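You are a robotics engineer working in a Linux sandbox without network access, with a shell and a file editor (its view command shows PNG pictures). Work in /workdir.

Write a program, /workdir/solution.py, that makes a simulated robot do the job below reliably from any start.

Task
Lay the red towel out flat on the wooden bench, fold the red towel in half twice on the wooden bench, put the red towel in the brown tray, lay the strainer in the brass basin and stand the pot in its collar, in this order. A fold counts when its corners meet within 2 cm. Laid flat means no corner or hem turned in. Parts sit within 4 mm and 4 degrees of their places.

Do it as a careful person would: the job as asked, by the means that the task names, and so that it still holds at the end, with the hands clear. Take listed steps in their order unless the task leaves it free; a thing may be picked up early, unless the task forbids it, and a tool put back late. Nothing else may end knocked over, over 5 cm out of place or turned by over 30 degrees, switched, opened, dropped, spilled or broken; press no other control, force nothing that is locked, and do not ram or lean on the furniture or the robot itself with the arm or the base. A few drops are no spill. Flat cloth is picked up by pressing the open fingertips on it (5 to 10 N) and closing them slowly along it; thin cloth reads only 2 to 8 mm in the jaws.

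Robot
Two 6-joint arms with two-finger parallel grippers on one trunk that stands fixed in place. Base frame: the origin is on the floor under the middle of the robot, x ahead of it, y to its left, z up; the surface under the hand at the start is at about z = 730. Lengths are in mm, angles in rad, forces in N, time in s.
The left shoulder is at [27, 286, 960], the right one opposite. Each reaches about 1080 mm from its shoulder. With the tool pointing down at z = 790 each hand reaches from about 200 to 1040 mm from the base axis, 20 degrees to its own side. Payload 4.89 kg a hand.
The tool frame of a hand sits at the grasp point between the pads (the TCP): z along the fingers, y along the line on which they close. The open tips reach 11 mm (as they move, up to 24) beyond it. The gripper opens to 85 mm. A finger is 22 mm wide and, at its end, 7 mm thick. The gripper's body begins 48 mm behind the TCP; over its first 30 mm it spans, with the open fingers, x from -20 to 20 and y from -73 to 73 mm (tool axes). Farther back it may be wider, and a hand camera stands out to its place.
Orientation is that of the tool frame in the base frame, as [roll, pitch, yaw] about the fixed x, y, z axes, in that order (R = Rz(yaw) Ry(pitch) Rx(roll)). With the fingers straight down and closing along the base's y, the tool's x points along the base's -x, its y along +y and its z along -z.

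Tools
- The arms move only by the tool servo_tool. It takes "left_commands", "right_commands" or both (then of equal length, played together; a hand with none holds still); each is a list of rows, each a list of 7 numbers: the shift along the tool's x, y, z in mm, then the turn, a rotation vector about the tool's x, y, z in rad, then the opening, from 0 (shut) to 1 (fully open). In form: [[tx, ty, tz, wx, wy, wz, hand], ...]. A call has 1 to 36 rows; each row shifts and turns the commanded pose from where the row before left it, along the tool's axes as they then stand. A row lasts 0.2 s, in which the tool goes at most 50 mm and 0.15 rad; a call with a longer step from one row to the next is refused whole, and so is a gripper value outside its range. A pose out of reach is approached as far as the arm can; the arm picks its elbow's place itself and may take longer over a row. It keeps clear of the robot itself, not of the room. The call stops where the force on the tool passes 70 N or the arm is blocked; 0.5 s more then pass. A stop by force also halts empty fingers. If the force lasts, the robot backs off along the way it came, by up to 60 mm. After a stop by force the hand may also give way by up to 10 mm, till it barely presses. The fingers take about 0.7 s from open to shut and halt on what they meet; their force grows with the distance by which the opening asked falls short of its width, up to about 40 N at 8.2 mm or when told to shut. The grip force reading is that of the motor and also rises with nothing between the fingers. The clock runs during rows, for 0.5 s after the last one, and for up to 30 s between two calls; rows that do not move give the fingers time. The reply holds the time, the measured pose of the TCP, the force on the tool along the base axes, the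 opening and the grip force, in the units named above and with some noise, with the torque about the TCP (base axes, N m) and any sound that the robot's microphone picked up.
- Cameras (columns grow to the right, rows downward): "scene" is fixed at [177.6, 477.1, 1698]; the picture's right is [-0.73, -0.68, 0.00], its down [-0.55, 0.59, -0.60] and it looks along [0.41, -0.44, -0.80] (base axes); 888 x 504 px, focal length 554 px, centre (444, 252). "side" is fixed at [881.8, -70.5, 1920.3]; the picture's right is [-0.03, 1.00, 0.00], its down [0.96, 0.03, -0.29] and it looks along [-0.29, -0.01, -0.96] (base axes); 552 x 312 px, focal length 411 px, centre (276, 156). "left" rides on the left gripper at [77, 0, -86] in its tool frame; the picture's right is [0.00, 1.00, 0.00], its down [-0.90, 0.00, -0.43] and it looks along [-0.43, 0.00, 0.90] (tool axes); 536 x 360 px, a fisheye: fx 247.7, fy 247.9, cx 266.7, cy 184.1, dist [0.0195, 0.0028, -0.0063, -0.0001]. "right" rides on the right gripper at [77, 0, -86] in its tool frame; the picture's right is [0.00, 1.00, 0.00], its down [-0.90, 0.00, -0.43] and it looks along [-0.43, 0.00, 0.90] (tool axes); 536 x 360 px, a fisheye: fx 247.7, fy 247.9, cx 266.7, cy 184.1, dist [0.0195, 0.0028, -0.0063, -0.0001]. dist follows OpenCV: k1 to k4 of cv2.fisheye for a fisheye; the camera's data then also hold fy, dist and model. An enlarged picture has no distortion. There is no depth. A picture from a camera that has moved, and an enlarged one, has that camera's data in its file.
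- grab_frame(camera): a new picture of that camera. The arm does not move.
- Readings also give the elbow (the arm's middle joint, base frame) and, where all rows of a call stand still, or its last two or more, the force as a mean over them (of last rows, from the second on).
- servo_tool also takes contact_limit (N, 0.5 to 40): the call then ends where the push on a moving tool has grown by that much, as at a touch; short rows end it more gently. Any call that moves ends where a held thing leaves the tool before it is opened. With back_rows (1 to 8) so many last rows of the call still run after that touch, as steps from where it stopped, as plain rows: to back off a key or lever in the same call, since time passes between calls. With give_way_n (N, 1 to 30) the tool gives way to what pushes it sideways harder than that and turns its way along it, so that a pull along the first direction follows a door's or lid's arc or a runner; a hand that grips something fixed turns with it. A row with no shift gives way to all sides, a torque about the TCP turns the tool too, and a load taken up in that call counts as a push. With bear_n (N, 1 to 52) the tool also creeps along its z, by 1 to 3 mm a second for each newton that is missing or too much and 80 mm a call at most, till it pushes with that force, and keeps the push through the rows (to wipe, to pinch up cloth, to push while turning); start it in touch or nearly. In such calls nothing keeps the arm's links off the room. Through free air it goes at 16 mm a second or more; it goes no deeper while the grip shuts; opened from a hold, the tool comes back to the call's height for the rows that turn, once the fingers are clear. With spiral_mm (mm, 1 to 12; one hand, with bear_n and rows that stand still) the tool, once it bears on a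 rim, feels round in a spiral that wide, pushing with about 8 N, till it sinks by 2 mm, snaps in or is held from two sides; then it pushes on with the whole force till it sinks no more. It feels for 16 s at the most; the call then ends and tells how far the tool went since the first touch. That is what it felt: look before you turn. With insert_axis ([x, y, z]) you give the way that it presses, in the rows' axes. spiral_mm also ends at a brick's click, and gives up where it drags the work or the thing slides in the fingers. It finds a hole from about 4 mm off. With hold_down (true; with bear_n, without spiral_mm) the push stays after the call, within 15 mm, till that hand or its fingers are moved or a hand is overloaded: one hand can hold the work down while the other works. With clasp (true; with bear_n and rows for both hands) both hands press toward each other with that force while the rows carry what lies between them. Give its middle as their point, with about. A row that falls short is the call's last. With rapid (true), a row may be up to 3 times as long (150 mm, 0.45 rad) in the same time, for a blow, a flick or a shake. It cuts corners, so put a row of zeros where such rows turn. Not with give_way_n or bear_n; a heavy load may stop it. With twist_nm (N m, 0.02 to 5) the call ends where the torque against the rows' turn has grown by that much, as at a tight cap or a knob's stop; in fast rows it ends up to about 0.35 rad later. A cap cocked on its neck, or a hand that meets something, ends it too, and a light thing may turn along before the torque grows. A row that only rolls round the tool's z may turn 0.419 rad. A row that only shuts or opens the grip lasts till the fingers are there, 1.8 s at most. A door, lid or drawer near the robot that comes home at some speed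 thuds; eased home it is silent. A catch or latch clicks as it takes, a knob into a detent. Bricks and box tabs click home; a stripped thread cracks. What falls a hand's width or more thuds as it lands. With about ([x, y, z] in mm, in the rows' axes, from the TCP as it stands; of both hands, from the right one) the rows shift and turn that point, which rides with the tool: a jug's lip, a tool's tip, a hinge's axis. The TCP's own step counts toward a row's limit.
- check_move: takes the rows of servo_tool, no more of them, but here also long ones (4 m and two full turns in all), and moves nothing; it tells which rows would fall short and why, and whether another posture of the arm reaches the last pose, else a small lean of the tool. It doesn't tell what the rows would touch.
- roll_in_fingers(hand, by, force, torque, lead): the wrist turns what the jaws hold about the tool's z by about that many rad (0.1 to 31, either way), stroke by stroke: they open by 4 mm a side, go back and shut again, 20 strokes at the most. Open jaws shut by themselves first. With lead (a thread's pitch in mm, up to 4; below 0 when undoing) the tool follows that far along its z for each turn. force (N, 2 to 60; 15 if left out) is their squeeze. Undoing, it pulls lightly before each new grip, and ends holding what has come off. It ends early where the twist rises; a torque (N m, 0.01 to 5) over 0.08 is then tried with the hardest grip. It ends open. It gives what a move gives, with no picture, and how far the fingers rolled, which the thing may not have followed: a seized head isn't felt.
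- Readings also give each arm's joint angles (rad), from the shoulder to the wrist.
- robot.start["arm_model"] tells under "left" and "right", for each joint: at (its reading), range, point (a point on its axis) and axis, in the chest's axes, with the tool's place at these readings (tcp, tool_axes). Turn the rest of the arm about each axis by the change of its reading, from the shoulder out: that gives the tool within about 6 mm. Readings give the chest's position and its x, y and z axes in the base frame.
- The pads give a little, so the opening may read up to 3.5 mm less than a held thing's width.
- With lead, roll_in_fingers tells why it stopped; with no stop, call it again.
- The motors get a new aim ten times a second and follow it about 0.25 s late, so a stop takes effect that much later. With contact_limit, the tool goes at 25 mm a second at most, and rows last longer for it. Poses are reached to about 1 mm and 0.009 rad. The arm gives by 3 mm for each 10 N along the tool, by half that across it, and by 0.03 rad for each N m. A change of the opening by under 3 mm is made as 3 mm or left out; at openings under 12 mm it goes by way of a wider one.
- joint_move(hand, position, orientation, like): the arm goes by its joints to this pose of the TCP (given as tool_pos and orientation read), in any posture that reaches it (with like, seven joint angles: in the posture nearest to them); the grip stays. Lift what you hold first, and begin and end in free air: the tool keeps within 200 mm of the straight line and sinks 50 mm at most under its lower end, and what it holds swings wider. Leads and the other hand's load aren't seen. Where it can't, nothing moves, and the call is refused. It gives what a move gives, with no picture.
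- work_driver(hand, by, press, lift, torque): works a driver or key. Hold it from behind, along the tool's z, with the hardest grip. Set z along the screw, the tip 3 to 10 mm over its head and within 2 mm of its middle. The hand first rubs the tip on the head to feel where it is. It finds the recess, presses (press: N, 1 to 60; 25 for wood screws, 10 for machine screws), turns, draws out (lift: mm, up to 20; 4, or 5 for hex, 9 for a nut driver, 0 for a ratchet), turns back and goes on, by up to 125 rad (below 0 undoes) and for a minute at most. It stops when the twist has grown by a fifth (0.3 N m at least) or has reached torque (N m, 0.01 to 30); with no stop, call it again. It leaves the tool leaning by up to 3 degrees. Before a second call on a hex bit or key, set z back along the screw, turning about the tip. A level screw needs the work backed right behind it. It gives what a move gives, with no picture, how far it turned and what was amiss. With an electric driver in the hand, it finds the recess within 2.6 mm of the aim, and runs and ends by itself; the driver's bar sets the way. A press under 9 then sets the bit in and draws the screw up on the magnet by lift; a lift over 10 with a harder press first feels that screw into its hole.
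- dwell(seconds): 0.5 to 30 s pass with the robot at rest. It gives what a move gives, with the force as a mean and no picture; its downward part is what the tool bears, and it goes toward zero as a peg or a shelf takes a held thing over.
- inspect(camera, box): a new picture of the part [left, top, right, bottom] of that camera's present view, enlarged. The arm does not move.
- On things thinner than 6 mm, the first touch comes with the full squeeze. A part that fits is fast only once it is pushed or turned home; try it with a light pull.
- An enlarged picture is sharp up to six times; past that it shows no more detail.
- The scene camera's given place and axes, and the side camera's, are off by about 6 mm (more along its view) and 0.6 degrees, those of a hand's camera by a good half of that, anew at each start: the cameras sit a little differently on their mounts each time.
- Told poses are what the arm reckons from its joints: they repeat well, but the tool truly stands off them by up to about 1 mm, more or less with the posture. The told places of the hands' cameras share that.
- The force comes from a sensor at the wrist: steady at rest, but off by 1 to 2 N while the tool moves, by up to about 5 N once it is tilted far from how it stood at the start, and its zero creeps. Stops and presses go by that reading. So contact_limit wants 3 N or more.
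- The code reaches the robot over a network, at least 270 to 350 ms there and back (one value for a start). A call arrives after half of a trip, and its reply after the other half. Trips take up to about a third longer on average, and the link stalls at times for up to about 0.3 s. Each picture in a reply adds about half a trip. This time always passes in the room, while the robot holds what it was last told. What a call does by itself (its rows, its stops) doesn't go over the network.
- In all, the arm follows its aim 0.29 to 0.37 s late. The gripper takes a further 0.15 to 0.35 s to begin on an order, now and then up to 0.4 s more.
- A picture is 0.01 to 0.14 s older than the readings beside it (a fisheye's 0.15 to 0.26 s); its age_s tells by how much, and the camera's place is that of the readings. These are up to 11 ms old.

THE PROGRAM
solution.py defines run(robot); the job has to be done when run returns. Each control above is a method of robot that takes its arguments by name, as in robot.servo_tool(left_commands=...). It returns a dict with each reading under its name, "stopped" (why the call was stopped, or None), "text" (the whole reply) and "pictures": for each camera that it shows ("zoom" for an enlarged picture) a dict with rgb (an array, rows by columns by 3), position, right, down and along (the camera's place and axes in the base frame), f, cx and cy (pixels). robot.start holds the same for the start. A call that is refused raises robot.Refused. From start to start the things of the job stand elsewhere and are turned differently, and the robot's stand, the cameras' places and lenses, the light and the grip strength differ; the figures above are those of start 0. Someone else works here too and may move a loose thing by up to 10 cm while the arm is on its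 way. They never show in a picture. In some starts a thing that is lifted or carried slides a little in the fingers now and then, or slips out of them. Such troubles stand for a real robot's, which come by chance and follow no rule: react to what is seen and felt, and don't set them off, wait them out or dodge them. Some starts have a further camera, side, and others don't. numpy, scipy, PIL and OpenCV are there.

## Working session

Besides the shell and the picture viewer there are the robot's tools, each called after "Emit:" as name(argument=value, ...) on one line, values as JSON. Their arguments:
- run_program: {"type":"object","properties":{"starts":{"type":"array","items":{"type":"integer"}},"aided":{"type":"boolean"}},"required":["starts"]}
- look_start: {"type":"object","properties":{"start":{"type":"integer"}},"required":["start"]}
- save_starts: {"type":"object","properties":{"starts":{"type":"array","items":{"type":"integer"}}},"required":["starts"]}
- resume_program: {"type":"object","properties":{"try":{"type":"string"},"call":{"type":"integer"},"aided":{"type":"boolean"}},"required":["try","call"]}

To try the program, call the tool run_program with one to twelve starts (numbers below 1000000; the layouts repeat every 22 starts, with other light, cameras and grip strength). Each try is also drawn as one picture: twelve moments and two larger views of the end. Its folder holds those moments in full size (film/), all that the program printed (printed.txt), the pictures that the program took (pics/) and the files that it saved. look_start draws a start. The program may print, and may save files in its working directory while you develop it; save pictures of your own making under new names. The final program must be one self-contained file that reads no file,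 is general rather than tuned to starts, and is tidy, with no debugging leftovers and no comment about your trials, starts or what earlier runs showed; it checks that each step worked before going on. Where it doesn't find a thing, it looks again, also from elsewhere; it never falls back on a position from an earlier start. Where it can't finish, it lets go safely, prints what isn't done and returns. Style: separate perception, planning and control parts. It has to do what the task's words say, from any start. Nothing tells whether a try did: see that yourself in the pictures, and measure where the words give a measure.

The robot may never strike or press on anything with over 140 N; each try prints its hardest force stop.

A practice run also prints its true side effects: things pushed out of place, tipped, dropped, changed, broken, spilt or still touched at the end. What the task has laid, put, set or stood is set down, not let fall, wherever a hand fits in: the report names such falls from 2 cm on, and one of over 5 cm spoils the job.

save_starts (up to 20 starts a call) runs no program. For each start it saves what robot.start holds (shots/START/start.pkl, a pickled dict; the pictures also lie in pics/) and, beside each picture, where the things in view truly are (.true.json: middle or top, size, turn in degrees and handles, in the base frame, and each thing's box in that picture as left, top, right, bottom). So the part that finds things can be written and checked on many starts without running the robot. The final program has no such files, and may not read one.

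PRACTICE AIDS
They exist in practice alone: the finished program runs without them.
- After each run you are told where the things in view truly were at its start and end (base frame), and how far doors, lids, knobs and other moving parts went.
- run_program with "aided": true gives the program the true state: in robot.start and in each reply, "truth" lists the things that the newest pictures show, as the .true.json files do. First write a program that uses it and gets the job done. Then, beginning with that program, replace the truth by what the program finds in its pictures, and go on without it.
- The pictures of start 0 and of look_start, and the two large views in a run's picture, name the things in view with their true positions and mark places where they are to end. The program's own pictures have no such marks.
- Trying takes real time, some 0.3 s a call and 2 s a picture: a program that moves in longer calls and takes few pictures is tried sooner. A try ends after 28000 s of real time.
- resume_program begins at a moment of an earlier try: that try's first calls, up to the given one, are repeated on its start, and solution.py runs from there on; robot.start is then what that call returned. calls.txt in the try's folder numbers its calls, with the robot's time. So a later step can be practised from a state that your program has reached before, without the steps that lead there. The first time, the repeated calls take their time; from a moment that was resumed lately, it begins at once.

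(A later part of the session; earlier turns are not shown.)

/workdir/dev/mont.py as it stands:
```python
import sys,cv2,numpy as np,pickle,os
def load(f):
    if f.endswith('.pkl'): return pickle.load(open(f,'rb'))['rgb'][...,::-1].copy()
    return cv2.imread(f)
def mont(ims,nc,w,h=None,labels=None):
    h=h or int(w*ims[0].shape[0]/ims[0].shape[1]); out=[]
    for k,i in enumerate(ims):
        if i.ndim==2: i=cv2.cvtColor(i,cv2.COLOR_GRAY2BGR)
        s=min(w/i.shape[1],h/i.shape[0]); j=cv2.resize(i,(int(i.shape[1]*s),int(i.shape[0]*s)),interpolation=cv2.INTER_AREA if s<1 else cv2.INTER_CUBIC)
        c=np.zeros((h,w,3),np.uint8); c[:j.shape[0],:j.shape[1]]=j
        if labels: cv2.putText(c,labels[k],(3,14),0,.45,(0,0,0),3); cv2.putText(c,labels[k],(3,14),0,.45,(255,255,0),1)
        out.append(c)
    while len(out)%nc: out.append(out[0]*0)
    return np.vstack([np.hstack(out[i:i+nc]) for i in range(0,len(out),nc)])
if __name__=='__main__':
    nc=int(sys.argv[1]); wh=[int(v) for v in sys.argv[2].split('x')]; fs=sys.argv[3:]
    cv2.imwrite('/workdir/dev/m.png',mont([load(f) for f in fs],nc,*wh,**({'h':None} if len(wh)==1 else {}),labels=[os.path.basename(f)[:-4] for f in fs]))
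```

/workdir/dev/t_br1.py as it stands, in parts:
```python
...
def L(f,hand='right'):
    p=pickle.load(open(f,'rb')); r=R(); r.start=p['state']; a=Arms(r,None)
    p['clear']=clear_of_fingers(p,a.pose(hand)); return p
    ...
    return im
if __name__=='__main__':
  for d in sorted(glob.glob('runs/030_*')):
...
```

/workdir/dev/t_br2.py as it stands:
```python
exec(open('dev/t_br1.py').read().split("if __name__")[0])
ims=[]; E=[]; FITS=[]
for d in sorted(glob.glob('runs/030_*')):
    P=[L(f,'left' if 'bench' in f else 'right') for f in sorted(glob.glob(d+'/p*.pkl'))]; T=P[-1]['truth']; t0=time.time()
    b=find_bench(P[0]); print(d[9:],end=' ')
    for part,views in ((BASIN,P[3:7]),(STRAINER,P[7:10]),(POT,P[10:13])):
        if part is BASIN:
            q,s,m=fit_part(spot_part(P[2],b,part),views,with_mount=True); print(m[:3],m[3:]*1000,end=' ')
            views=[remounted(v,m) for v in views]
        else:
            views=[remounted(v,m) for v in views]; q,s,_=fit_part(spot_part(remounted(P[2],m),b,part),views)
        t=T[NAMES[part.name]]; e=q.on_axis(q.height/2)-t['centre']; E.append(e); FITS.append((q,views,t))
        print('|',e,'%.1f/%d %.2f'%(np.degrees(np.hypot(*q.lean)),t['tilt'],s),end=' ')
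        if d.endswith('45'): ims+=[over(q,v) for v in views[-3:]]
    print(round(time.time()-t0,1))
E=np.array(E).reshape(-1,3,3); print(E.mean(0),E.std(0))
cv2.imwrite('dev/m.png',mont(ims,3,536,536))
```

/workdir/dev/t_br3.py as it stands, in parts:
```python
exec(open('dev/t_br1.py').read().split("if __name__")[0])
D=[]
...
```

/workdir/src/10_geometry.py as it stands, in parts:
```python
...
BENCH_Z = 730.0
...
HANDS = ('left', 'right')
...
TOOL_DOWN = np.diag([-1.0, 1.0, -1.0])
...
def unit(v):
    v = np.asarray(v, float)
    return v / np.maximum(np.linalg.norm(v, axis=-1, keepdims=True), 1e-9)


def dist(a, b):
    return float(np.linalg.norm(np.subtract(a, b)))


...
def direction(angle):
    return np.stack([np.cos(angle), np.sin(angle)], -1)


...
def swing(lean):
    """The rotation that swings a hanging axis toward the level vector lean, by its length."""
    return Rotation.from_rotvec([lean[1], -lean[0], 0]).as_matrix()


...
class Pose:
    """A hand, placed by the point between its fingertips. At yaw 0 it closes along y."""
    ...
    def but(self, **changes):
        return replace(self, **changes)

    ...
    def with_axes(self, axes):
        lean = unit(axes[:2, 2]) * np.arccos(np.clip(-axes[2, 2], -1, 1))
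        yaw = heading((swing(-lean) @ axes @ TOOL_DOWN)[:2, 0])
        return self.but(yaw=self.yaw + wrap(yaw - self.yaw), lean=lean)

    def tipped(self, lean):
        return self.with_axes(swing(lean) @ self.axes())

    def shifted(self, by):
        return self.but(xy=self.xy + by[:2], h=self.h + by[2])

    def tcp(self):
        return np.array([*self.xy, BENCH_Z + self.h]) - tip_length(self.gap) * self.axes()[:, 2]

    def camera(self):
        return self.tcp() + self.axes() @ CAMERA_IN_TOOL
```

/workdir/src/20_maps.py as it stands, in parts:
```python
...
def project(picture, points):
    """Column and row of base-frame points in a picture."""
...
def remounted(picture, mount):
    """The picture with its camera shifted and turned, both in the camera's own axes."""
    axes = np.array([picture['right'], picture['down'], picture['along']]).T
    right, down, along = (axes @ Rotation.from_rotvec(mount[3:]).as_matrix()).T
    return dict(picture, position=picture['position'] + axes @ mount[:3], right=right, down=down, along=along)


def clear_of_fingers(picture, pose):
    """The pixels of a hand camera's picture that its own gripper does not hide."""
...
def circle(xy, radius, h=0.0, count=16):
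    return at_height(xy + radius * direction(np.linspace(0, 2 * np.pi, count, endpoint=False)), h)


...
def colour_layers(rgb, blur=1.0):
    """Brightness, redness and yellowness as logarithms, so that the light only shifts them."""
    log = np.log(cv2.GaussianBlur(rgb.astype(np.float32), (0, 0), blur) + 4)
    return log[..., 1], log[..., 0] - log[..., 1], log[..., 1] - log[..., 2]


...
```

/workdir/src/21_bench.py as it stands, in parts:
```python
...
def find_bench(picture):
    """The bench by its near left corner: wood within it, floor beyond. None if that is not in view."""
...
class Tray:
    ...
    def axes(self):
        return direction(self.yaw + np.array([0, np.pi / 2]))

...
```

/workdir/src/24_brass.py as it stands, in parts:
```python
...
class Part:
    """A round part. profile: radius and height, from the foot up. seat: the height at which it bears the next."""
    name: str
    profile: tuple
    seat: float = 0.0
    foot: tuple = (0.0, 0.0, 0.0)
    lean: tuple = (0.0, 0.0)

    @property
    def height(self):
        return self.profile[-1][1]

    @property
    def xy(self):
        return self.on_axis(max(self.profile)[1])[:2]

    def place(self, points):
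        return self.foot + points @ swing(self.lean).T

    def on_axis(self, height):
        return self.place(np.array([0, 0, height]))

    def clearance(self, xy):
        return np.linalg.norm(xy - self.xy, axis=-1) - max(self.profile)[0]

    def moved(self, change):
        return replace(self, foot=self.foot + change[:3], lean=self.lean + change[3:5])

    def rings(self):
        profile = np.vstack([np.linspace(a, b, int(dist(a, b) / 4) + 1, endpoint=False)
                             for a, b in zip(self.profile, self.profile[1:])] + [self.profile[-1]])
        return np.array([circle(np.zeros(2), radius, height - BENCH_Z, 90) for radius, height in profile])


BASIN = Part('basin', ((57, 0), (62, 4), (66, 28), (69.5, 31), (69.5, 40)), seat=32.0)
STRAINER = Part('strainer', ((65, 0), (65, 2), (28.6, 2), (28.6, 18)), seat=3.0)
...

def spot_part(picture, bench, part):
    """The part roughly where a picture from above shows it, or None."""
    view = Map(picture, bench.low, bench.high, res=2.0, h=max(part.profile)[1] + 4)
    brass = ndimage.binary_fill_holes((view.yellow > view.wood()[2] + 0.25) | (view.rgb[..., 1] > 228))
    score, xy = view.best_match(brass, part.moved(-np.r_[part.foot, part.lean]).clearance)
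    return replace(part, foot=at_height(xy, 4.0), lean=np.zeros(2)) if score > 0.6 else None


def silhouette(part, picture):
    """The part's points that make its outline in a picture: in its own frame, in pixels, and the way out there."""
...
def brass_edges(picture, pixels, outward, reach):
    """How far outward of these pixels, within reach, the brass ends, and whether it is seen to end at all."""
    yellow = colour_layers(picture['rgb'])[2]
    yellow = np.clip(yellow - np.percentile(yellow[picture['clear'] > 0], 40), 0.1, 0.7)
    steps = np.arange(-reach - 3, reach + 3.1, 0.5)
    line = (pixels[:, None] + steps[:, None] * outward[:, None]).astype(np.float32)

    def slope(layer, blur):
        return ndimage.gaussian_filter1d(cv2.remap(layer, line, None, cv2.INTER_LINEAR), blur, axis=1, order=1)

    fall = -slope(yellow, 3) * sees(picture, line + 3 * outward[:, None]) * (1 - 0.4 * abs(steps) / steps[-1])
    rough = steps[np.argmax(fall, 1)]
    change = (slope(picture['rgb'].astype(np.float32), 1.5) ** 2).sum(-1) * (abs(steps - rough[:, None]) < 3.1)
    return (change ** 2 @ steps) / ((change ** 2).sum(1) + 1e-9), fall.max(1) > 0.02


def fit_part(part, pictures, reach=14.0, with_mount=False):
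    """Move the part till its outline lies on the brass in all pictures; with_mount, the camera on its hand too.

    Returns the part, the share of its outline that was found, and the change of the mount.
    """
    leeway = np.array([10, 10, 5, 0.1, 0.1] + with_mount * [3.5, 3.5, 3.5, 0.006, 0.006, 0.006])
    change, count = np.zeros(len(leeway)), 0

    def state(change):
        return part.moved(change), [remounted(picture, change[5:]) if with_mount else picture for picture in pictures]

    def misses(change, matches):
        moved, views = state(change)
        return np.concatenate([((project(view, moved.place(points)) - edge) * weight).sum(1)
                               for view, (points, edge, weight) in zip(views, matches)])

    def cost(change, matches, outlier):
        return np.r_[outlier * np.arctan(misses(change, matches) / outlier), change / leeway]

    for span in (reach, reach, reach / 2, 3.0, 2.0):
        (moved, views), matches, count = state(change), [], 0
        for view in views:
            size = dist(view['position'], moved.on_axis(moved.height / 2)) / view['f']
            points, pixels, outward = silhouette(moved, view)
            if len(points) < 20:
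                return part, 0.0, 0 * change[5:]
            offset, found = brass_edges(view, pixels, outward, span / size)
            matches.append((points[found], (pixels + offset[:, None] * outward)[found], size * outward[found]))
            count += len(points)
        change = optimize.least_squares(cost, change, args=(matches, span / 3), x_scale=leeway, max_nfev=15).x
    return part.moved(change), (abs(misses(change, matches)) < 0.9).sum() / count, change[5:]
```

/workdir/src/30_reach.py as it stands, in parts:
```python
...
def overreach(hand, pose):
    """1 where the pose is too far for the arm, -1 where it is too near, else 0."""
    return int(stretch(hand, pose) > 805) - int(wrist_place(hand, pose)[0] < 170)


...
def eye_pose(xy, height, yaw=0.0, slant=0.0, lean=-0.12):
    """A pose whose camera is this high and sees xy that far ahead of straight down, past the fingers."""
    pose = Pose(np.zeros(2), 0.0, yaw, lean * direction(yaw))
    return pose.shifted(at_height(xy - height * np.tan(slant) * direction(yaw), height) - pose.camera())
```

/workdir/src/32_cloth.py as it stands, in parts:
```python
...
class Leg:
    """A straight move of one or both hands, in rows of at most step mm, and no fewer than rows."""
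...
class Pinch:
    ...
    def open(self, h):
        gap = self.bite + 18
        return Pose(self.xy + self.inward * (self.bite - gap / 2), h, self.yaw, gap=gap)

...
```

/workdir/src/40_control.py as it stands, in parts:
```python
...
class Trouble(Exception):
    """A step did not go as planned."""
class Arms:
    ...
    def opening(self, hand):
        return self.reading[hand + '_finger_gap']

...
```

```bash
cd /workdir && python3 - <<'EOF'
s=open('src/24_brass.py').read()
a=s.index("BASIN = Part"); b=s.index("def spot_part")
s=s[:a]+"""BASIN = Part('basin', ((56.8, 0), (61.5, 6.9), (68.1, 27.3), (69.2, 40)), seat=32.0)
STRAINER = Part('strainer', ((64, 0), (65.2, 2.8), (28.6, 2.8), (28.6, 18)), seat=3.0)
POT = Part('pot', ((23.2, 0), (25.2, 16.3), (35.6, 30.3), (39.9, 44.2), (36.5, 58.9), (21, 73.8), (20.7, 88.6),
                   (26.9, 96)))


"""+s[b:]
open('src/24_brass.py','w').write(s)
EOF
python3 dev/t_br2.py; cat runs/013_start0/log.txt 2>/dev/null | head -5; cut -c1-260 runs/013_start0/printed.txt | head -40; cut -c1-200 runs/030_start45/log.txt | grep -v pic | tail -12
```

```text
start26 [-2.4 -0.4  4.8] [ 2.2 -0.3  1.8] | [-0.2 -1.6 -2.5] 0.2/0 0.78 | [-0.  -1.6 -2.4] 0.1/0 0.99 | [-0.  -0.8 -2.1] 0.1/0 0.90 0.8
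start29 [0.4 4.9 4.9] [ 3.1 -9.2  1.9] | [0.5 0.9 0.3] 0.1/0 0.83 | [0.2 1.3 0.4] 0.1/0 1.00 | [-0.3  1.2  0.8] 0.1/0 0.88 0.8
start30 [2.9 1.6 1.3] [-2.9 -1.7 -0.2] | [-0.5  0.9  0. ] 0.2/0 0.87 | [-0.1  0.8  0.4] 0.4/0 0.99 | [-1.1  0.4  0. ] 8.9/9 0.88 0.8
start32 [2.9 3.2 4.1] [-2.2 -6.6  2.4] | [-0.8  1.  -0.3] 5.5/5 0.84 | [-0.5  1.1 -0.3] 0.4/0 0.97 | [-0.2  1.2 -0.7] 0.1/0 0.84 0.8
start35 [  3.3 -12.1   3. ] [-1.1 -3.1  0.2] | [  1.2   0.7 -16. ] 0.3/0 0.79 | [ 19.9 313.7  -1. ] 0.0/4 0.00 | [  1.    0.3 -15.8] 0.2/0 0.75 0.7
start37 [-2.2 -9.5 11.8] [-0.5  4.5  1.7] | [  0.4   0.1 -14. ] 0.4/0 0.78 | [  1.3  -0.  -13.9] 0.3/0 0.75 | [  0.5  -0.2 -13.9] 12.5/13 0.68 0.8
start39 [ 0.8 -3.2 -2.7] [ 4.9 -2.6 -2.5] | [-0.5  0.3  0.8] 0.2/0 0.87 | [-1.1 -0.5  0.5] 4.2/4 0.97 | [-0.8 -0.1  1.5] 11.0/11 0.85 0.8
start42 [ 0.8 -0.4 -5.8] [ 3.8 -2.4 -0.3] | [0.2 0.  0.7] 0.4/0 0.86 | [ 0.  -0.3  1.1] 0.2/0 1.00 | [-0.2 -0.2  0.9] 12.6/13 0.86 0.8
start45 [ 4.7 -3.5 -4.7] [ 6.6 -5.5  2.5] | [ 0.6  1.2 -0. ] 0.1/0 0.81 | [0.5 0.9 0.4] 0.2/0 0.96 | [0.4 1.2 0.3] 0.2/0 0.78 0.8
start49 [  1.3 -11.4   6.5] [-5.2 -6.4 -4.9] | [  0.5  -0.6 -16.2] 0.1/0 0.78 | [  0.4   0.  -15.4] 0.4/0 0.75 | [  0.   -0.7 -16.1] 0.3/0 0.72 0.8
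start50 [5.7 3.2 7.7] [ 2.4 -2.2  2.7] | [-1.2  0.1  0.3] 0.1/0 0.84 | [-1.1  0.3  0.6] 0.3/0 1.00 | [-1.7 -0.1  0.6] 0.2/0 0.87 0.8
start63 [ 1.7 -2.2  2.3] [3.9 4.6 1.3] | [1.1 0.1 0.8] 0.1/0 0.87 | [ 1.1 -0.1  0.8] 0.0/0 0.99 | [ 1.2 -0.1  1.1] 0.3/0 0.88 0.7
[[ 0.1  0.3 -3.8]
 [ 1.7 26.3 -2.4]
 [-0.1  0.2 -3.6]] [[ 0.7  0.8  6.7]
 [ 5.5 86.7  5.6]
 [ 0.8  0.7  6.8]]
[3] t=4.3 r [706.6, -528.0, 9.6] F[0.0, -0.3, -0.3] g57.7 
[10] t=9.5 r [706.8, -528.0, 53.6] F[-0.2, -0.1, -1.6] g56.8 
    [([680.0, -301.0, 755.0], 0), ([707.0, -529.0, 792.0], 0), ([827.0, -356.0, 783.0], 0)]
[14] t=12.2 r [679.5, -301.1, 52.4] F[-0.2, -0.3, -1.7] g56.8 
    [([680.0, -301.0, 755.0], 0), ([680.0, -302.0, 792.0], 0), ([827.0, -356.0, 783.0], 0)]
[20] t=15.0 r [679.9, -301.3, 37.2] F[0.3, 0.8, 0.5] g56.8 stopped in row 8 (right hand): the force on the tool changed by as much as was asked; the commanded pose now lies on the row's line, as far along as the tool got
    [([680.0, -301.0, 755.0], 0), ([681.0, -302.0, 776.0], 0), ([827.0, -356.0, 783.0], 0)]
[24] t=17.9 r [745.2, -301.2, 185.0] F[0.5, -0.5, 0.3] g82.9 
    [([680.0, -301.0, 755.0], 0), ([680.0, -302.0, 776.0], 0), ([827.0, -356.0, 783.0], 0)]
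[29] t=22.1 r [827.0, -355.0, 83.7] F[0.4, 0.3, -0.1] g54.3 
    [([680.0, -301.0, 755.0], 0), ([680.0, -302.0, 776.0], 0), ([827.0, -356.0, 783.0], 0)]
[37] t=28.1 r [826.8, -355.3, 134.8] F[-0.4, 0.2, -2.8] g53.5 
    [([680.0, -301.0, 755.0], 0), ([680.0, -302.0, 776.0], 0), ([827.0, -356.0, 838.0], 0)]
[41] t=30.3 r [679.7, -302.0, 135.8] F[0.9, 0.1, -2.5] g53.5 
    [([680.0, -301.0, 755.0], 0), ([680.0, -302.0, 776.0], 0), ([680.0, -303.0, 839.0], 0)]
[46] t=33.6 r [680.5, -302.0, 114.5] F[0.2, -0.3, -1.9] g53.5 stopped in row 10 (right hand): the force on the tool changed by as much as was asked; the commanded pose now lies on the row's line, as far along as the tool got
    [([680.0, -301.0, 755.0], 0), ([681.0, -302.0, 776.0], 0), ([681.0, -303.0, 818.0], 0)]
[49] t=36.3 r [744.2, -302.0, 224.8] F[0.2, -0.5, -0.5] g85.1 
    [([680.0, -301.0, 755.0], 0), ([680.0, -302.0, 776.0], 0), ([680.0, -303.0, 818.0], 0)]
  [15] t=16.6 r [611.4, -441.8, 170.2] F[0.2, -0.7, 0.0] g85.1 
  [19] t=21.7 r [759.0, -414.6, 170.2] F[-0.1, -0.6, -0.3] g85.1 
  [24] t=27.1 r [697.8, -500.4, 90.6] F[0.0, 0.3, 0.4] g85.1 
  [26] t=29.1 r [697.7, -500.2, 150.7] F[0.3, -0.4, -0.3] g85.1 
  [28] t=32.5 r [827.6, -604.9, 160.5] F[0.1, -0.1, -0.3] g85.1 
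  [33] t=37.3 r [720.3, -710.0, 159.8] F[0.1, -0.1, 0.1] g85.1 
  [35] t=40.4 r [823.6, -707.4, 68.4] F[0.2, -0.1, 0.4] g85.1 
  [38] t=42.3 r [823.3, -709.4, 150.2] F[0.4, 0.0, -0.6] g85.1 
  [39] t=44.4 r [733.4, -556.1, 199.5] F[0.4, -0.2, 0.1] g85.1 
  [43] t=49.2 r [841.3, -451.4, 199.0] F[-0.2, -0.6, 0.3] g85.1 
  [47] t=53.4 r [837.7, -556.1, 146.2] F[-0.1, -0.2, 0.1] g85.1 
  [49] t=55.2 r [838.0, -556.6, 150.6] F[-0.4, 0.0, -0.2] g85.1 
```

```bash
cd /workdir && cat > dev/t_br4.py <<'EOF'
exec(open('dev/t_br1.py').read().split("if __name__")[0])
ims=[]
def edges(q,v,span):
    im=v['rgb'][...,::-1].copy(); size=dist(v['position'],q.on_axis(q.height/2))/v['f']
    _,px,o=silhouette(q,v); of,fd=brass_edges(v,px,o,span/size)
    for a,b,f in zip(px,px+of[:,None]*o,fd):
        cv2.circle(im,tuple((a*16).astype(int).tolist()),8,(255,255,0),-1,cv2.LINE_AA,4); cv2.circle(im,tuple((b*16).astype(int).tolist()),16,(0,255,0) if f else (0,0,255),-1,cv2.LINE_AA,4)
    return im
if __name__=='__main__':
  for d in ('35','49'):
    P=[L(f,'left' if 'bench' in f else 'right') for f in sorted(glob.glob('runs/030_start'+d+'/p*.pkl'))]
    b=find_bench(P[0]); q=spot_part(P[2],b,BASIN); y=colour_layers(P[6]['rgb'])[2]
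    ims+=[edges(q,P[4],14),edges(q,P[6],14)[:,88:-88],np.clip(y*150,0,255).astype(np.uint8)[:,88:-88]]
  cv2.imwrite('dev/m.png',mont(ims,3,536,536))
EOF
python3 dev/t_br4.py
```

```text
(no output)
```

View /workdir/dev/m.png

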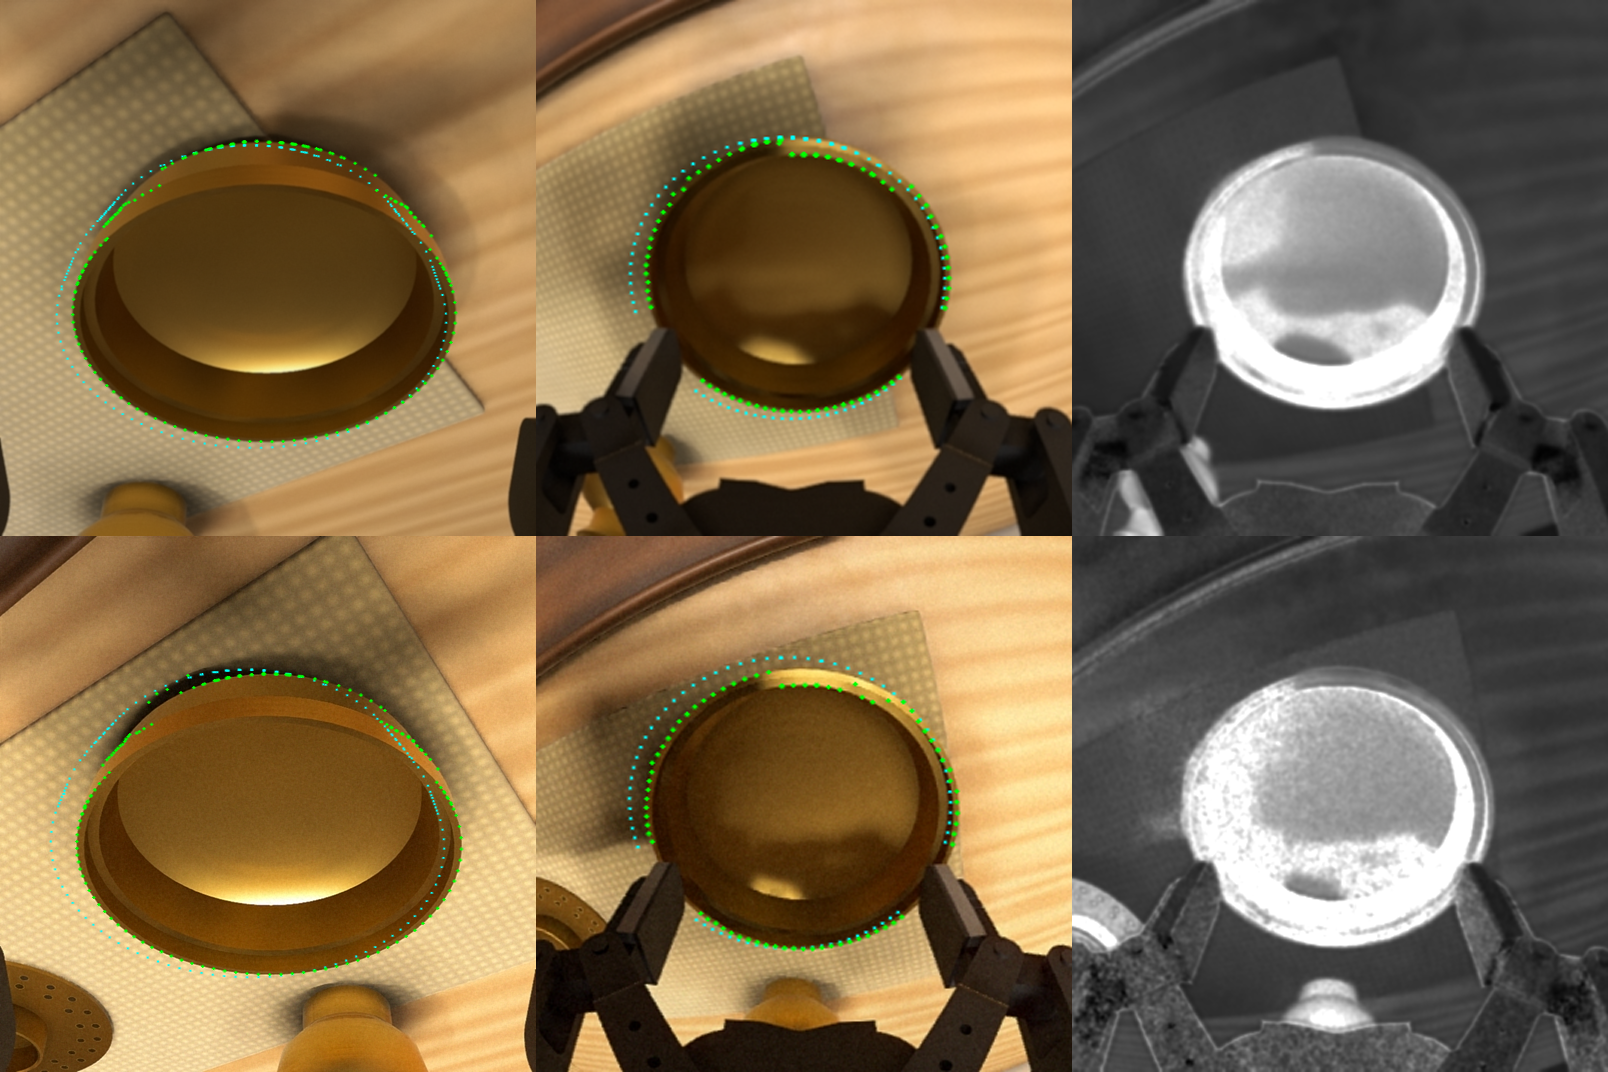

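```bash
cd /workdir && sed -i 's/40), 0.1, 0.7)/40), 0.08, 0.45)/; s/fall.max(1) > 0.02/fall.max(1) > 0.015/; s/leeway = np.array(\[10, 10, 5,/leeway = np.array([10, 10, 3,/' src/24_brass.py && python3 dev/t_br2.py && sed 's/((BASIN,P\[3:7\]),(STRAINER,P\[7:10\])/((STRAINER,P[7:10]),(BASIN,P[3:5])/; s/part is BASIN/part is STRAINER/; s/P\[10:13\]/P[10:12]/' dev/t_br2.py > /tmp/x.py && python3 /tmp/x.py
```

```text
start26 [-2.3  0.8  3.6] [ 0.6 -0.3  3. ] | [-0.3 -1.6 -0. ] 0.2/0 0.86 | [ 0.3 -1.6 -0.3] 0.0/0 0.99 | [ 0.1 -0.8  0.2] 0.1/0 0.91 0.7
start29 [0.2 5.  5. ] [ 3.3 -8.6  2. ] | [0.5 0.9 0.3] 0.2/0 0.90 | [0.3 1.2 0.2] 0.1/0 1.00 | [-0.3  1.2  0.8] 0.1/0 0.92 0.7
start30 [2.8 1.6 2. ] [-1.8 -1.2  1.3] | [-0.6  0.9 -0.4] 0.2/0 0.88 | [-0.   0.8 -0.3] 0.3/0 0.99 | [-1.   0.4 -0.6] 8.9/9 0.94 0.7
start32 [2.6 3.1 4.8] [-1.3 -5.3  4.6] | [-0.9  1.  -0.6] 5.5/5 0.88 | [-0.4  1.2 -0.9] 0.4/0 0.96 | [-0.2  1.1 -1.2] 0.0/0 0.85 1.0
start35 [ 3.8  1.3 -8.4] [ 5.3 -4.6  2.1] | [ 1.1  0.8 -0.1] 0.1/0 0.89 | [ 0.9 -0.3 -0.3] 4.4/4 0.98 | [1.  0.3 0.1] 0.2/0 0.94 0.8
start37 [-1.7  3.4  1. ] [6.9 3.1 4.7] | [0.3 0.1 1.1] 0.2/0 0.87 | [1.2 0.1 1.1] 0.1/0 1.00 | [ 0.4 -0.1  1.3] 12.5/13 0.91 0.8
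start39 [ 0.7 -3.4 -2. ] [ 5.8 -2.3 -1. ] | [-0.6  0.3  0.1] 0.2/0 0.89 | [-1.2 -0.5 -0.3] 4.3/4 0.97 | [-0.8 -0.   0.8] 10.9/11 0.94 0.8
start42 [ 0.6 -0.5 -5.2] [ 4.5 -1.7  0.9] | [0.1 0.1 0.4] 0.2/0 0.86 | [ 0.1 -0.2  0.4] 0.3/0 1.00 | [-0.2 -0.2  0.4] 12.5/13 0.93 0.8
start45 [ 4.7 -3.2 -4.8] [ 6.8 -5.3  2.3] | [0.6 1.2 0.3] 0.1/0 0.88 | [0.6 0.9 0.6] 0.2/0 0.95 | [0.5 1.2 0.5] 0.2/0 0.83 0.8
start49 [ 2.   1.2 -4.4] [-0.7 -8.7 -3. ] | [ 0.5 -0.7 -0.4] 0.2/0 0.85 | [0.5 0.1 0.2] 0.4/0 0.99 | [ 0.1 -0.6 -0.6] 0.3/0 0.89 0.8
start50 [5.8 3.2 8. ] [ 2.2 -2.7  3.2] | [-1.2  0.1  0.4] 0.2/0 0.87 | [-1.   0.3  0.5] 0.2/0 1.00 | [-1.7 -0.1  0.5] 0.2/0 0.90 0.8
start63 [ 1.7 -2.3  2.6] [4.3 4.6 1.4] | [1.1 0.2 0.5] 0.1/0 0.90 | [ 1.1 -0.1  0.4] 0.1/0 1.00 | [ 1.1 -0.1  0.8] 0.2/0 0.93 0.8
[[ 0.1  0.3  0.1]
 [ 0.2  0.2  0.1]
 [-0.1  0.2  0.3]] [[0.7 0.8 0.5]
 [0.7 0.8 0.5]
 [0.8 0.6 0.7]]
start26 [-3.3 -0.4  4.6] [-3.2  1.1  1.4] | [-0.1 -2.1 -0.6] 0.2/0 1.00 | [ 0.  -2.  -0.4] 0.3/0 0.86 | [-0.3 -1.3 -0. ] 0.2/0 0.89 0.6
start29 [-0.6  4.4  5.8] [ 2.7 -6.2 -0.6] | [ 0.2  1.1 -0.4] 0.1/0 1.00 | [ 0.5  0.9 -0.3] 0.2/0 0.95 | [-0.3  1.1  0.2] 0.1/0 0.95 0.6
start30 [2.4 2.4 1.8] [-1.9 -0.6  1.3] | [0.1 0.5 0.7] 0.4/0 1.00 | [-0.5  0.8  0.6] 0.3/0 0.91 | [-1.1  0.1  0.5] 8.8/9 0.95 0.7
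start32 [1.8 4.7 3.8] [-1.3 -3.1  3. ] | [-0.2  1.   1.1] 0.4/0 0.98 | [-0.8  1.   1.4] 5.5/5 0.92 | [-0.1  1.1  0.9] 0.0/0 0.89 0.6
start35 [ 3.4  0.6 -6.9] [ 6.5 -3.9  0.6] | [ 0.9 -0.5 -1.8] 4.5/4 0.98 | [ 1.2  0.6 -1.5] 0.2/0 0.91 | [ 0.9  0.2 -1.3] 0.1/0 0.93 0.6
start37 [-2.3  3.4  1.9] [7.5 5.2 4.1] | [ 1.4 -0.1  0.6] 0.1/0 1.00 | [ 0.4 -0.   0.8] 0.0/0 0.89 | [ 0.4 -0.2  1. ] 12.5/13 0.94 0.6
start39 [-0.7 -3.9 -0.5] [ 5.8  1.6 -2.7] | [-1.3 -1.1 -1.3] 4.5/4 0.99 | [-0.1  0.2 -0.9] 0.4/0 0.90 | [-1.  -0.3  0. ] 10.9/11 0.95 0.6
start42 [ 0.6 -0.9 -3.3] [ 6.9 -1.6  0.8] | [ 0.2 -0.4 -1.3] 0.3/0 1.00 | [ 0.3 -0.1 -1.1] 0.4/0 0.85 | [-0.2 -0.2 -1. ] 12.6/13 0.95 0.6
start45 [ 3.9 -3.8 -4. ] [ 5.  -3.7  1.2] | [0.5 0.6 0.3] 0.3/0 0.96 | [0.7 1.1 0.2] 0.2/0 0.89 | [0.4 1.1 0.4] 0.1/0 0.78 0.6
start49 [ 1.3  0.7 -4.2] [-2.  -7.8 -0.4] | [ 0.2 -0.2 -0.1] 0.3/0 1.00 | [ 0.5 -0.9 -0.8] 0.2/0 0.84 | [-0.3 -1.  -0.5] 0.1/0 0.90 0.6
start50 [4.7 3.  8.1] [2.2 1.1 3.2] | [-1.1  0.1  0.2] 0.2/0 1.00 | [-1.2  0.1  0.1] 0.1/0 0.91 | [-1.8 -0.2  0.3] 0.0/0 0.92 0.6
start63 [ 1.8 -2.1  3.2] [6.4 4.4 0.9] | [ 1.2 -0.1 -0.2] 0.0/0 1.00 | [1.1 0.1 0. ] 0.3/0 0.89 | [1.2 0.  0.3] 0.2/0 0.94 0.7
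[[ 0.2 -0.1 -0.2]
 [ 0.2  0.2 -0.1]
 [-0.2  0.   0.1]] [[0.8 0.8 0.8]
 [0.7 0.9 0.8]
 [0.8 0.7 0.7]]
```

```bash
cd /workdir && cat > src/34_stack.py <<'EOF'
# ---------------------------------------------------------------------------
# Planning: the brass parts
# ---------------------------------------------------------------------------

def in_line(part, others, yaw):
    """By how many mm the other parts reach into a slanting view of this one."""
    line = part.xy + np.outer([-90, 90], direction(yaw))
    return sum(max(0, part.radius + 10 - other.clearance(line).min()) for other in others)


def side_views(part, others, bench, slant=0.8):
    """Two poses of the right hand that see the part at a slant, clearly and about square to each other."""
    middle = part.on_axis(part.height / 2)
    poses = [eye_pose(middle[:2], 290 * np.cos(slant), yaw, slant, slant - 0.45).shifted([0, 0, middle[2] - BENCH_Z])
             for yaw in np.arange(-2.2, 0.9, 0.2)]

    def cost(pair):
        unfit = sum(abs(overreach('right', pose)) + (pose.yaw > 0.1 and pose.camera()[1] < bench.low[1] + 200)
                    for pose in pair)
        return 1000 * unfit + sum(in_line(part, others, pose.yaw) for pose in pair) + 60 * np.cos(pair[0].yaw - pair[1].yaw) ** 2

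    return min(combinations(poses, 2), key=cost)


def grip_pose(part, others):
    """The open fingers round the part's top, along its axis."""
    yaw = min(np.arange(-1.8, 0.9, 0.2), key=lambda yaw: in_line(part, others, yaw) + 5 * abs(yaw + 0.4))
    x, y, z = part.on_axis(part.height - 12)
    return Pose(np.array([x, y]), z - BENCH_Z, yaw, part.lean, 80.0)


def carried(part, start, end):
    """Where a held part is once the hand has gone from start to end."""
    turn = end.axes() @ start.axes().T
    return replace(part, foot=end.tcp() + turn @ (part.foot - start.tcp()),
                   lean=start.with_axes(turn @ swing(part.lean) @ TOOL_DOWN).lean)


def pose_to_set(part, pose, goal):
    """The pose in which the hand that now holds the part would hold it like goal."""
    turned = pose.tipped(np.subtract(goal.lean, part.lean))
    return turned.shifted(goal.foot - carried(part, pose, turned).foot)


def way_round(part, goal, others):
    """Shifts that take the part past the others on its way to the goal."""
    line, shifts = np.linspace(part.xy, goal.xy, 30)[3:-3], []
    for other in others:
        nearest = line[np.argmin(other.clearance(line))]
        lacking = part.radius + 22 - other.clearance(nearest)
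        if lacking > 0:
            shifts.append(nearest + lacking * unit(nearest - other.xy) - part.xy)
    return shifts


EOF
python3 - <<'EOF'
s=open('/workdir/src/24_brass.py').read()
s=s.replace("""    @property
    def xy(self):""","""    @property
    def radius(self):
        return max(self.profile)[0]

    @property
    def xy(self):""").replace("axis=-1) - max(self.profile)[0]","axis=-1) - self.radius")
s=s.replace("""    def rings(self):""","""    def seated_in(self, base):
        return replace(self, foot=base.on_axis(base.seat), lean=base.lean)

    def rings(self):""")
s+='''def fit_collar(strainer, pictures):
    """The strainer shifted to where the bright rim of its collar is; in the basin it has no outline of its own."""
    shifts = np.stack(np.meshgrid(*[np.arange(-8, 8.1, 0.8)] * 3), -1).reshape(-1, 3)
    rings = np.array([circle(np.zeros(2), radius, strainer.height - BENCH_Z, 36) for radius in (24.9, 27.3, 29.7)])
    ridge = np.zeros(len(shifts))
    for picture in pictures:
        pixels = project(picture, strainer.place(rings)[:, None] + shifts[:, None])
        inner, rim, outer = ndimage.map_coordinates(colour_layers(picture['rgb'])[0], pixels.T[::-1], order=1).T
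        ridge += np.clip(rim - np.maximum(inner, outer), 0, 0.25).mean(1)
    return replace(strainer, foot=strainer.foot + shifts[np.argmax(ridge)]), ridge.max() / (0.25 * len(pictures))


'''
open('/workdir/src/24_brass.py','w').write(s)
EOF
cat > src/42_eyes.py <<'EOF'
class Eyes:
    """The hand cameras. mount holds how far each sits off its told place: a shift, then a turn."""

    def __init__(self, robot, arms):
        self.robot, self.arms = robot, arms
        self.mount = {hand: np.zeros(6) for hand in HANDS}
        self.first = {hand: (robot.start['pictures'][hand], arms.pose(hand)) for hand in HANDS}

    def finished(self, hand, picture):
        return dict(remounted(picture, self.mount[hand]), clear=clear_of_fingers(picture, self.arms.pose(hand)))

    def frame(self, hand):
        return self.finished(hand, self.robot.grab_frame(camera=hand)['pictures'][hand])

    def close_up(self, hand, points):
        """An enlarged picture that takes in these points."""
        (picture, then), now = self.first[hand], self.arms.pose(hand)
        pixels = project(picture, then.tcp() + (points - now.tcp()) @ now.axes() @ then.axes().T)
        size = np.array(picture['rgb'].shape[1::-1])
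        low = np.clip(pixels.min(0), [60, 0], size - [120, 60])
        high = np.clip(pixels.max(0), low + 60, size - [60, 0])
        reply = self.robot.inspect(camera=hand, box=[int(v) for v in (*low, *high)])
        return self.finished(hand, reply['pictures']['zoom'])


EOF
cat > src/60_brass.py <<'EOF'
# ---------------------------------------------------------------------------
# The job: the brass parts
# ---------------------------------------------------------------------------

class BrassWork:
    """The right hand does all of this."""

    def __init__(self, arms, eyes, scene):
        self.arms, self.eyes, self.scene = arms, eyes, scene

    def go(self, *poses, step=44.0, **options):
        return self.arms.go(*(Leg({'right': pose}, step) for pose in poses), **options)

    def others(self, *parts):
        return [other for name, other in self.scene.parts.items() if name not in [part.name for part in parts]]

    def close_up(self, part):
        return self.eyes.close_up('right', part.place(part.rings() * [1 + 25 / part.radius] * 2 + [1]).reshape(-1, 3))

EOF
cat > dev/t_br5.py <<'EOF'
exec(open('dev/t_br1.py').read().split("if __name__")[0])
for d in sorted(glob.glob('runs/030_*')):
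    P=[L(f,'left' if 'bench' in f else 'right') for f in sorted(glob.glob(d+'/p*.pkl'))]; T=P[-1]['truth']; t0=time.time()
    b=find_bench(P[0]); q,s,m=fit_part(spot_part(P[2],b,STRAINER),P[7:10],with_mount=True)
    r,s=fit_collar(q,[remounted(v,m) for v in P[7:9]]); r2,s2=fit_collar(q.moved(np.array([0,20,0,0,0])),[remounted(v,m) for v in P[7:9]]); print(r.foot-q.foot,round(s,2),round(s2,2),round(time.time()-t0,1))
EOF
python3 dev/t_br5.py
```

```text
[-0.8  0.8  0.8] 0.53 0.07 0.8
[-0.8  0.8  0.8] 0.67 0.1 0.6
[-0.8  0.8  0.8] 0.67 0.09 0.6
[-0.8  0.8  0.8] 0.71 0.09 0.6
[0.  1.6 0.8] 0.69 0.09 0.6
[0.  0.8 0.8] 0.64 0.09 0.7
[0.  0.8 0.8] 0.66 0.09 0.8
[-0.8  0.8  0.8] 0.64 0.09 0.7
[0.  0.8 0. ] 0.66 0.09 0.7
[-0.8  0.8  0.8] 0.54 0.08 0.8
[-0.8  0.8  0.8] 0.68 0.09 0.8
[0.  0.8 0.8] 0.68 0.11 0.9
```

```bash
cd /workdir && cat > src/44_scene.py <<'EOF'
class Scene:
    """Where the bench, the tray and the brass parts were last seen."""

    def __init__(self, arms, eyes):
        self.arms, self.eyes = arms, eyes
        self.bench, self.tray, self.parts = None, None, {}

    def search(self, hand, poses, finders):
        """Look from one pose after another, till each of the finders has found its thing."""
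        found = dict.fromkeys(finders)
        for pose in poses:
            self.arms.go({hand: pose})
            picture = self.eyes.frame(hand)
            found = {name: found[name] or finder(picture) for name, finder in finders.items()}
            if all(found.values()):
                return found
        raise Trouble('not in sight: the ' + ', the '.join(name for name in found if not found[name]))

    def over_bench(self, *places):
        return [eye_pose(self.bench.low + place[:2], 400, place[2]) for place in places]

    def find_bench(self):
        poses = [eye_pose(np.array(xy), 480, lean=-0.3) for xy in ((430, 330), (380, 120), (520, 540))]
        self.bench = self.arms.bench = self.search('left', poses, {'bench': find_bench})['bench']

    def find_tray(self):
        poses = self.over_bench((140, 350, 0), (250, 500, 0), (260, 300, -1))
        self.tray = self.search('right', poses, {'tray': partial(find_tray, bench=self.bench)})['tray']

    def find_parts(self, *parts):
        poses = self.over_bench((380, 350, 0), (470, 330, -1.3), (300, 480, 0), (480, 560, -1.3))
        finders = {part.name: partial(spot_part, bench=self.bench, part=part) for part in parts}
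        self.parts.update(self.search('right', poses, finders))

    def survey(self):
        self.find_bench()
        self.find_parts(BASIN, STRAINER, POT)
        self.find_tray()

    def clearance(self, xy):
        return np.min([thing.clearance(xy) for thing in (self.tray, *self.parts.values())], 0)


EOF
cat > src/60_brass.py <<'EOF'
# ---------------------------------------------------------------------------
# The job: the brass parts
# ---------------------------------------------------------------------------

class BrassWork:
    """The right hand does all of this."""

    def __init__(self, arms, eyes, scene):
        self.arms, self.eyes, self.scene = arms, eyes, scene

    def pose(self):
        return self.arms.pose('right')

    def go(self, *poses, step=44.0, rows=1, **options):
        return self.arms.go(*(Leg({'right': pose}, step, rows) for pose in poses), **options)

    def others(self, *parts):
        return [other for other in self.scene.parts.values() if all(other.clearance(part.xy) > 0 for part in parts)]

    def pictures_of(self, part, slant=0.8):
        pictures = []
        for pose in side_views(part, self.others(part), self.scene.bench, slant):
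            self.go(pose)
            middle = part.on_axis(part.height / 2)
            pictures.append(self.eyes.close_up('right', middle + 1.45 * (np.vstack(part.place(part.rings())) - middle)))
        return pictures

    def measured(self, part, pictures, calibrate=False):
        part, share, mount = fit_part(part, pictures, with_mount=calibrate)
        if share < 0.5:
            raise Trouble(f'the {part.name} is not where it was')
        if calibrate:
            self.eyes.mount['right'] += mount
        return part

    def hover(self, part):
        """Bring the open hand over the part and take a picture from there."""
        over = grip_pose(part, self.others(part)).backed(47)
        self.go(over.but(h=max(over.h, 140)), over)
        return self.eyes.frame('right')

    def calibrate(self):
        strainer = self.scene.parts['strainer']
        self.scene.parts['strainer'] = self.measured(strainer, [*self.pictures_of(strainer), self.hover(strainer)], True)
        self.go(self.pose().but(h=140))

    def grip(self, part):
        pose, width = grip_pose(part, []).but(yaw=self.pose().yaw), 2 * part.profile[-1][0]
        if self.go(pose, step=5, contact_limit=6):
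            raise Trouble(f'the fingers met the {part.name} from above')
        self.go(pose.but(gap=width), pose.but(gap=width, squeeze=True), rows=3)
        if abs(self.arms.opening('right') - width) > 5:
            raise Trouble(f'the {part.name} was not caught')

    def lower(self, pose):
        """Lower what is held till it rests on something. Returns by how much it stays short of the pose."""
        if not self.go(pose.backed(-7), step=3, contact_limit=5):
            raise Trouble('there is nothing to set the part on')
        return self.pose().h - pose.h

    def let_go(self):
        pose = self.pose().but(gap=78.0, squeeze=False)
        self.go(pose.backed(5), rows=4)
        self.go(pose.backed(30), pose.but(h=max(pose.h + 50, 140)))

    def put_back(self, pose):
        """Set what is still held down where it was taken from."""
        if self.pose().squeeze and self.arms.opening('right') > 20:
            high = max(self.pose().h, pose.h + 55)
            self.go(self.pose().but(h=high), pose.but(h=high), pose.backed(15))
            self.go(pose.backed(-15), step=3, contact_limit=5)
        self.let_go()

    def carry_into(self, part, base):
        taken, goal = self.pose(), part.seated_in(base)
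        rise = base.height - base.seat + 6
        lifted = taken.shifted([0, 0, goal.foot[2] + rise + 2 - part.foot[2]]).but(lean=goal.lean)
        self.go(taken.shifted([0, 0, 12]), lifted, step=20)
        held = self.measured(carried(part, taken, self.pose()), [self.eyes.frame('right')])
        seated = pose_to_set(held, self.pose(), goal)
        by_way_of = [lifted.shifted([*shift, 0]) for shift in way_round(part, goal, self.others(part, base))]
        self.go(*by_way_of, seated.backed(rise), step=25)
        if not still_there(self.scene.parts['basin'], self.eyes.frame('right')):
            raise Trouble('the basin is not where it was')
        if self.lower(seated) > 3:
            self.go(self.pose(), rows=3, bear_n=8, spiral_mm=5)
        if abs(self.pose().h - seated.h) > 3.5:
            raise Trouble(f'the {part.name} would not go into its place')

    def stack(self, name, base_name):
        parts = self.scene.parts
        basin = parts['basin'] = self.measured(parts['basin'], self.pictures_of(parts['basin']))


EOF
grep -n "def shifted" -A3 src/10_geometry.py
```

```text
101:    def shifted(self, by):
102-        return self.but(xy=self.xy + by[:2], h=self.h + by[2])
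103-
104-    def tcp(self):
```

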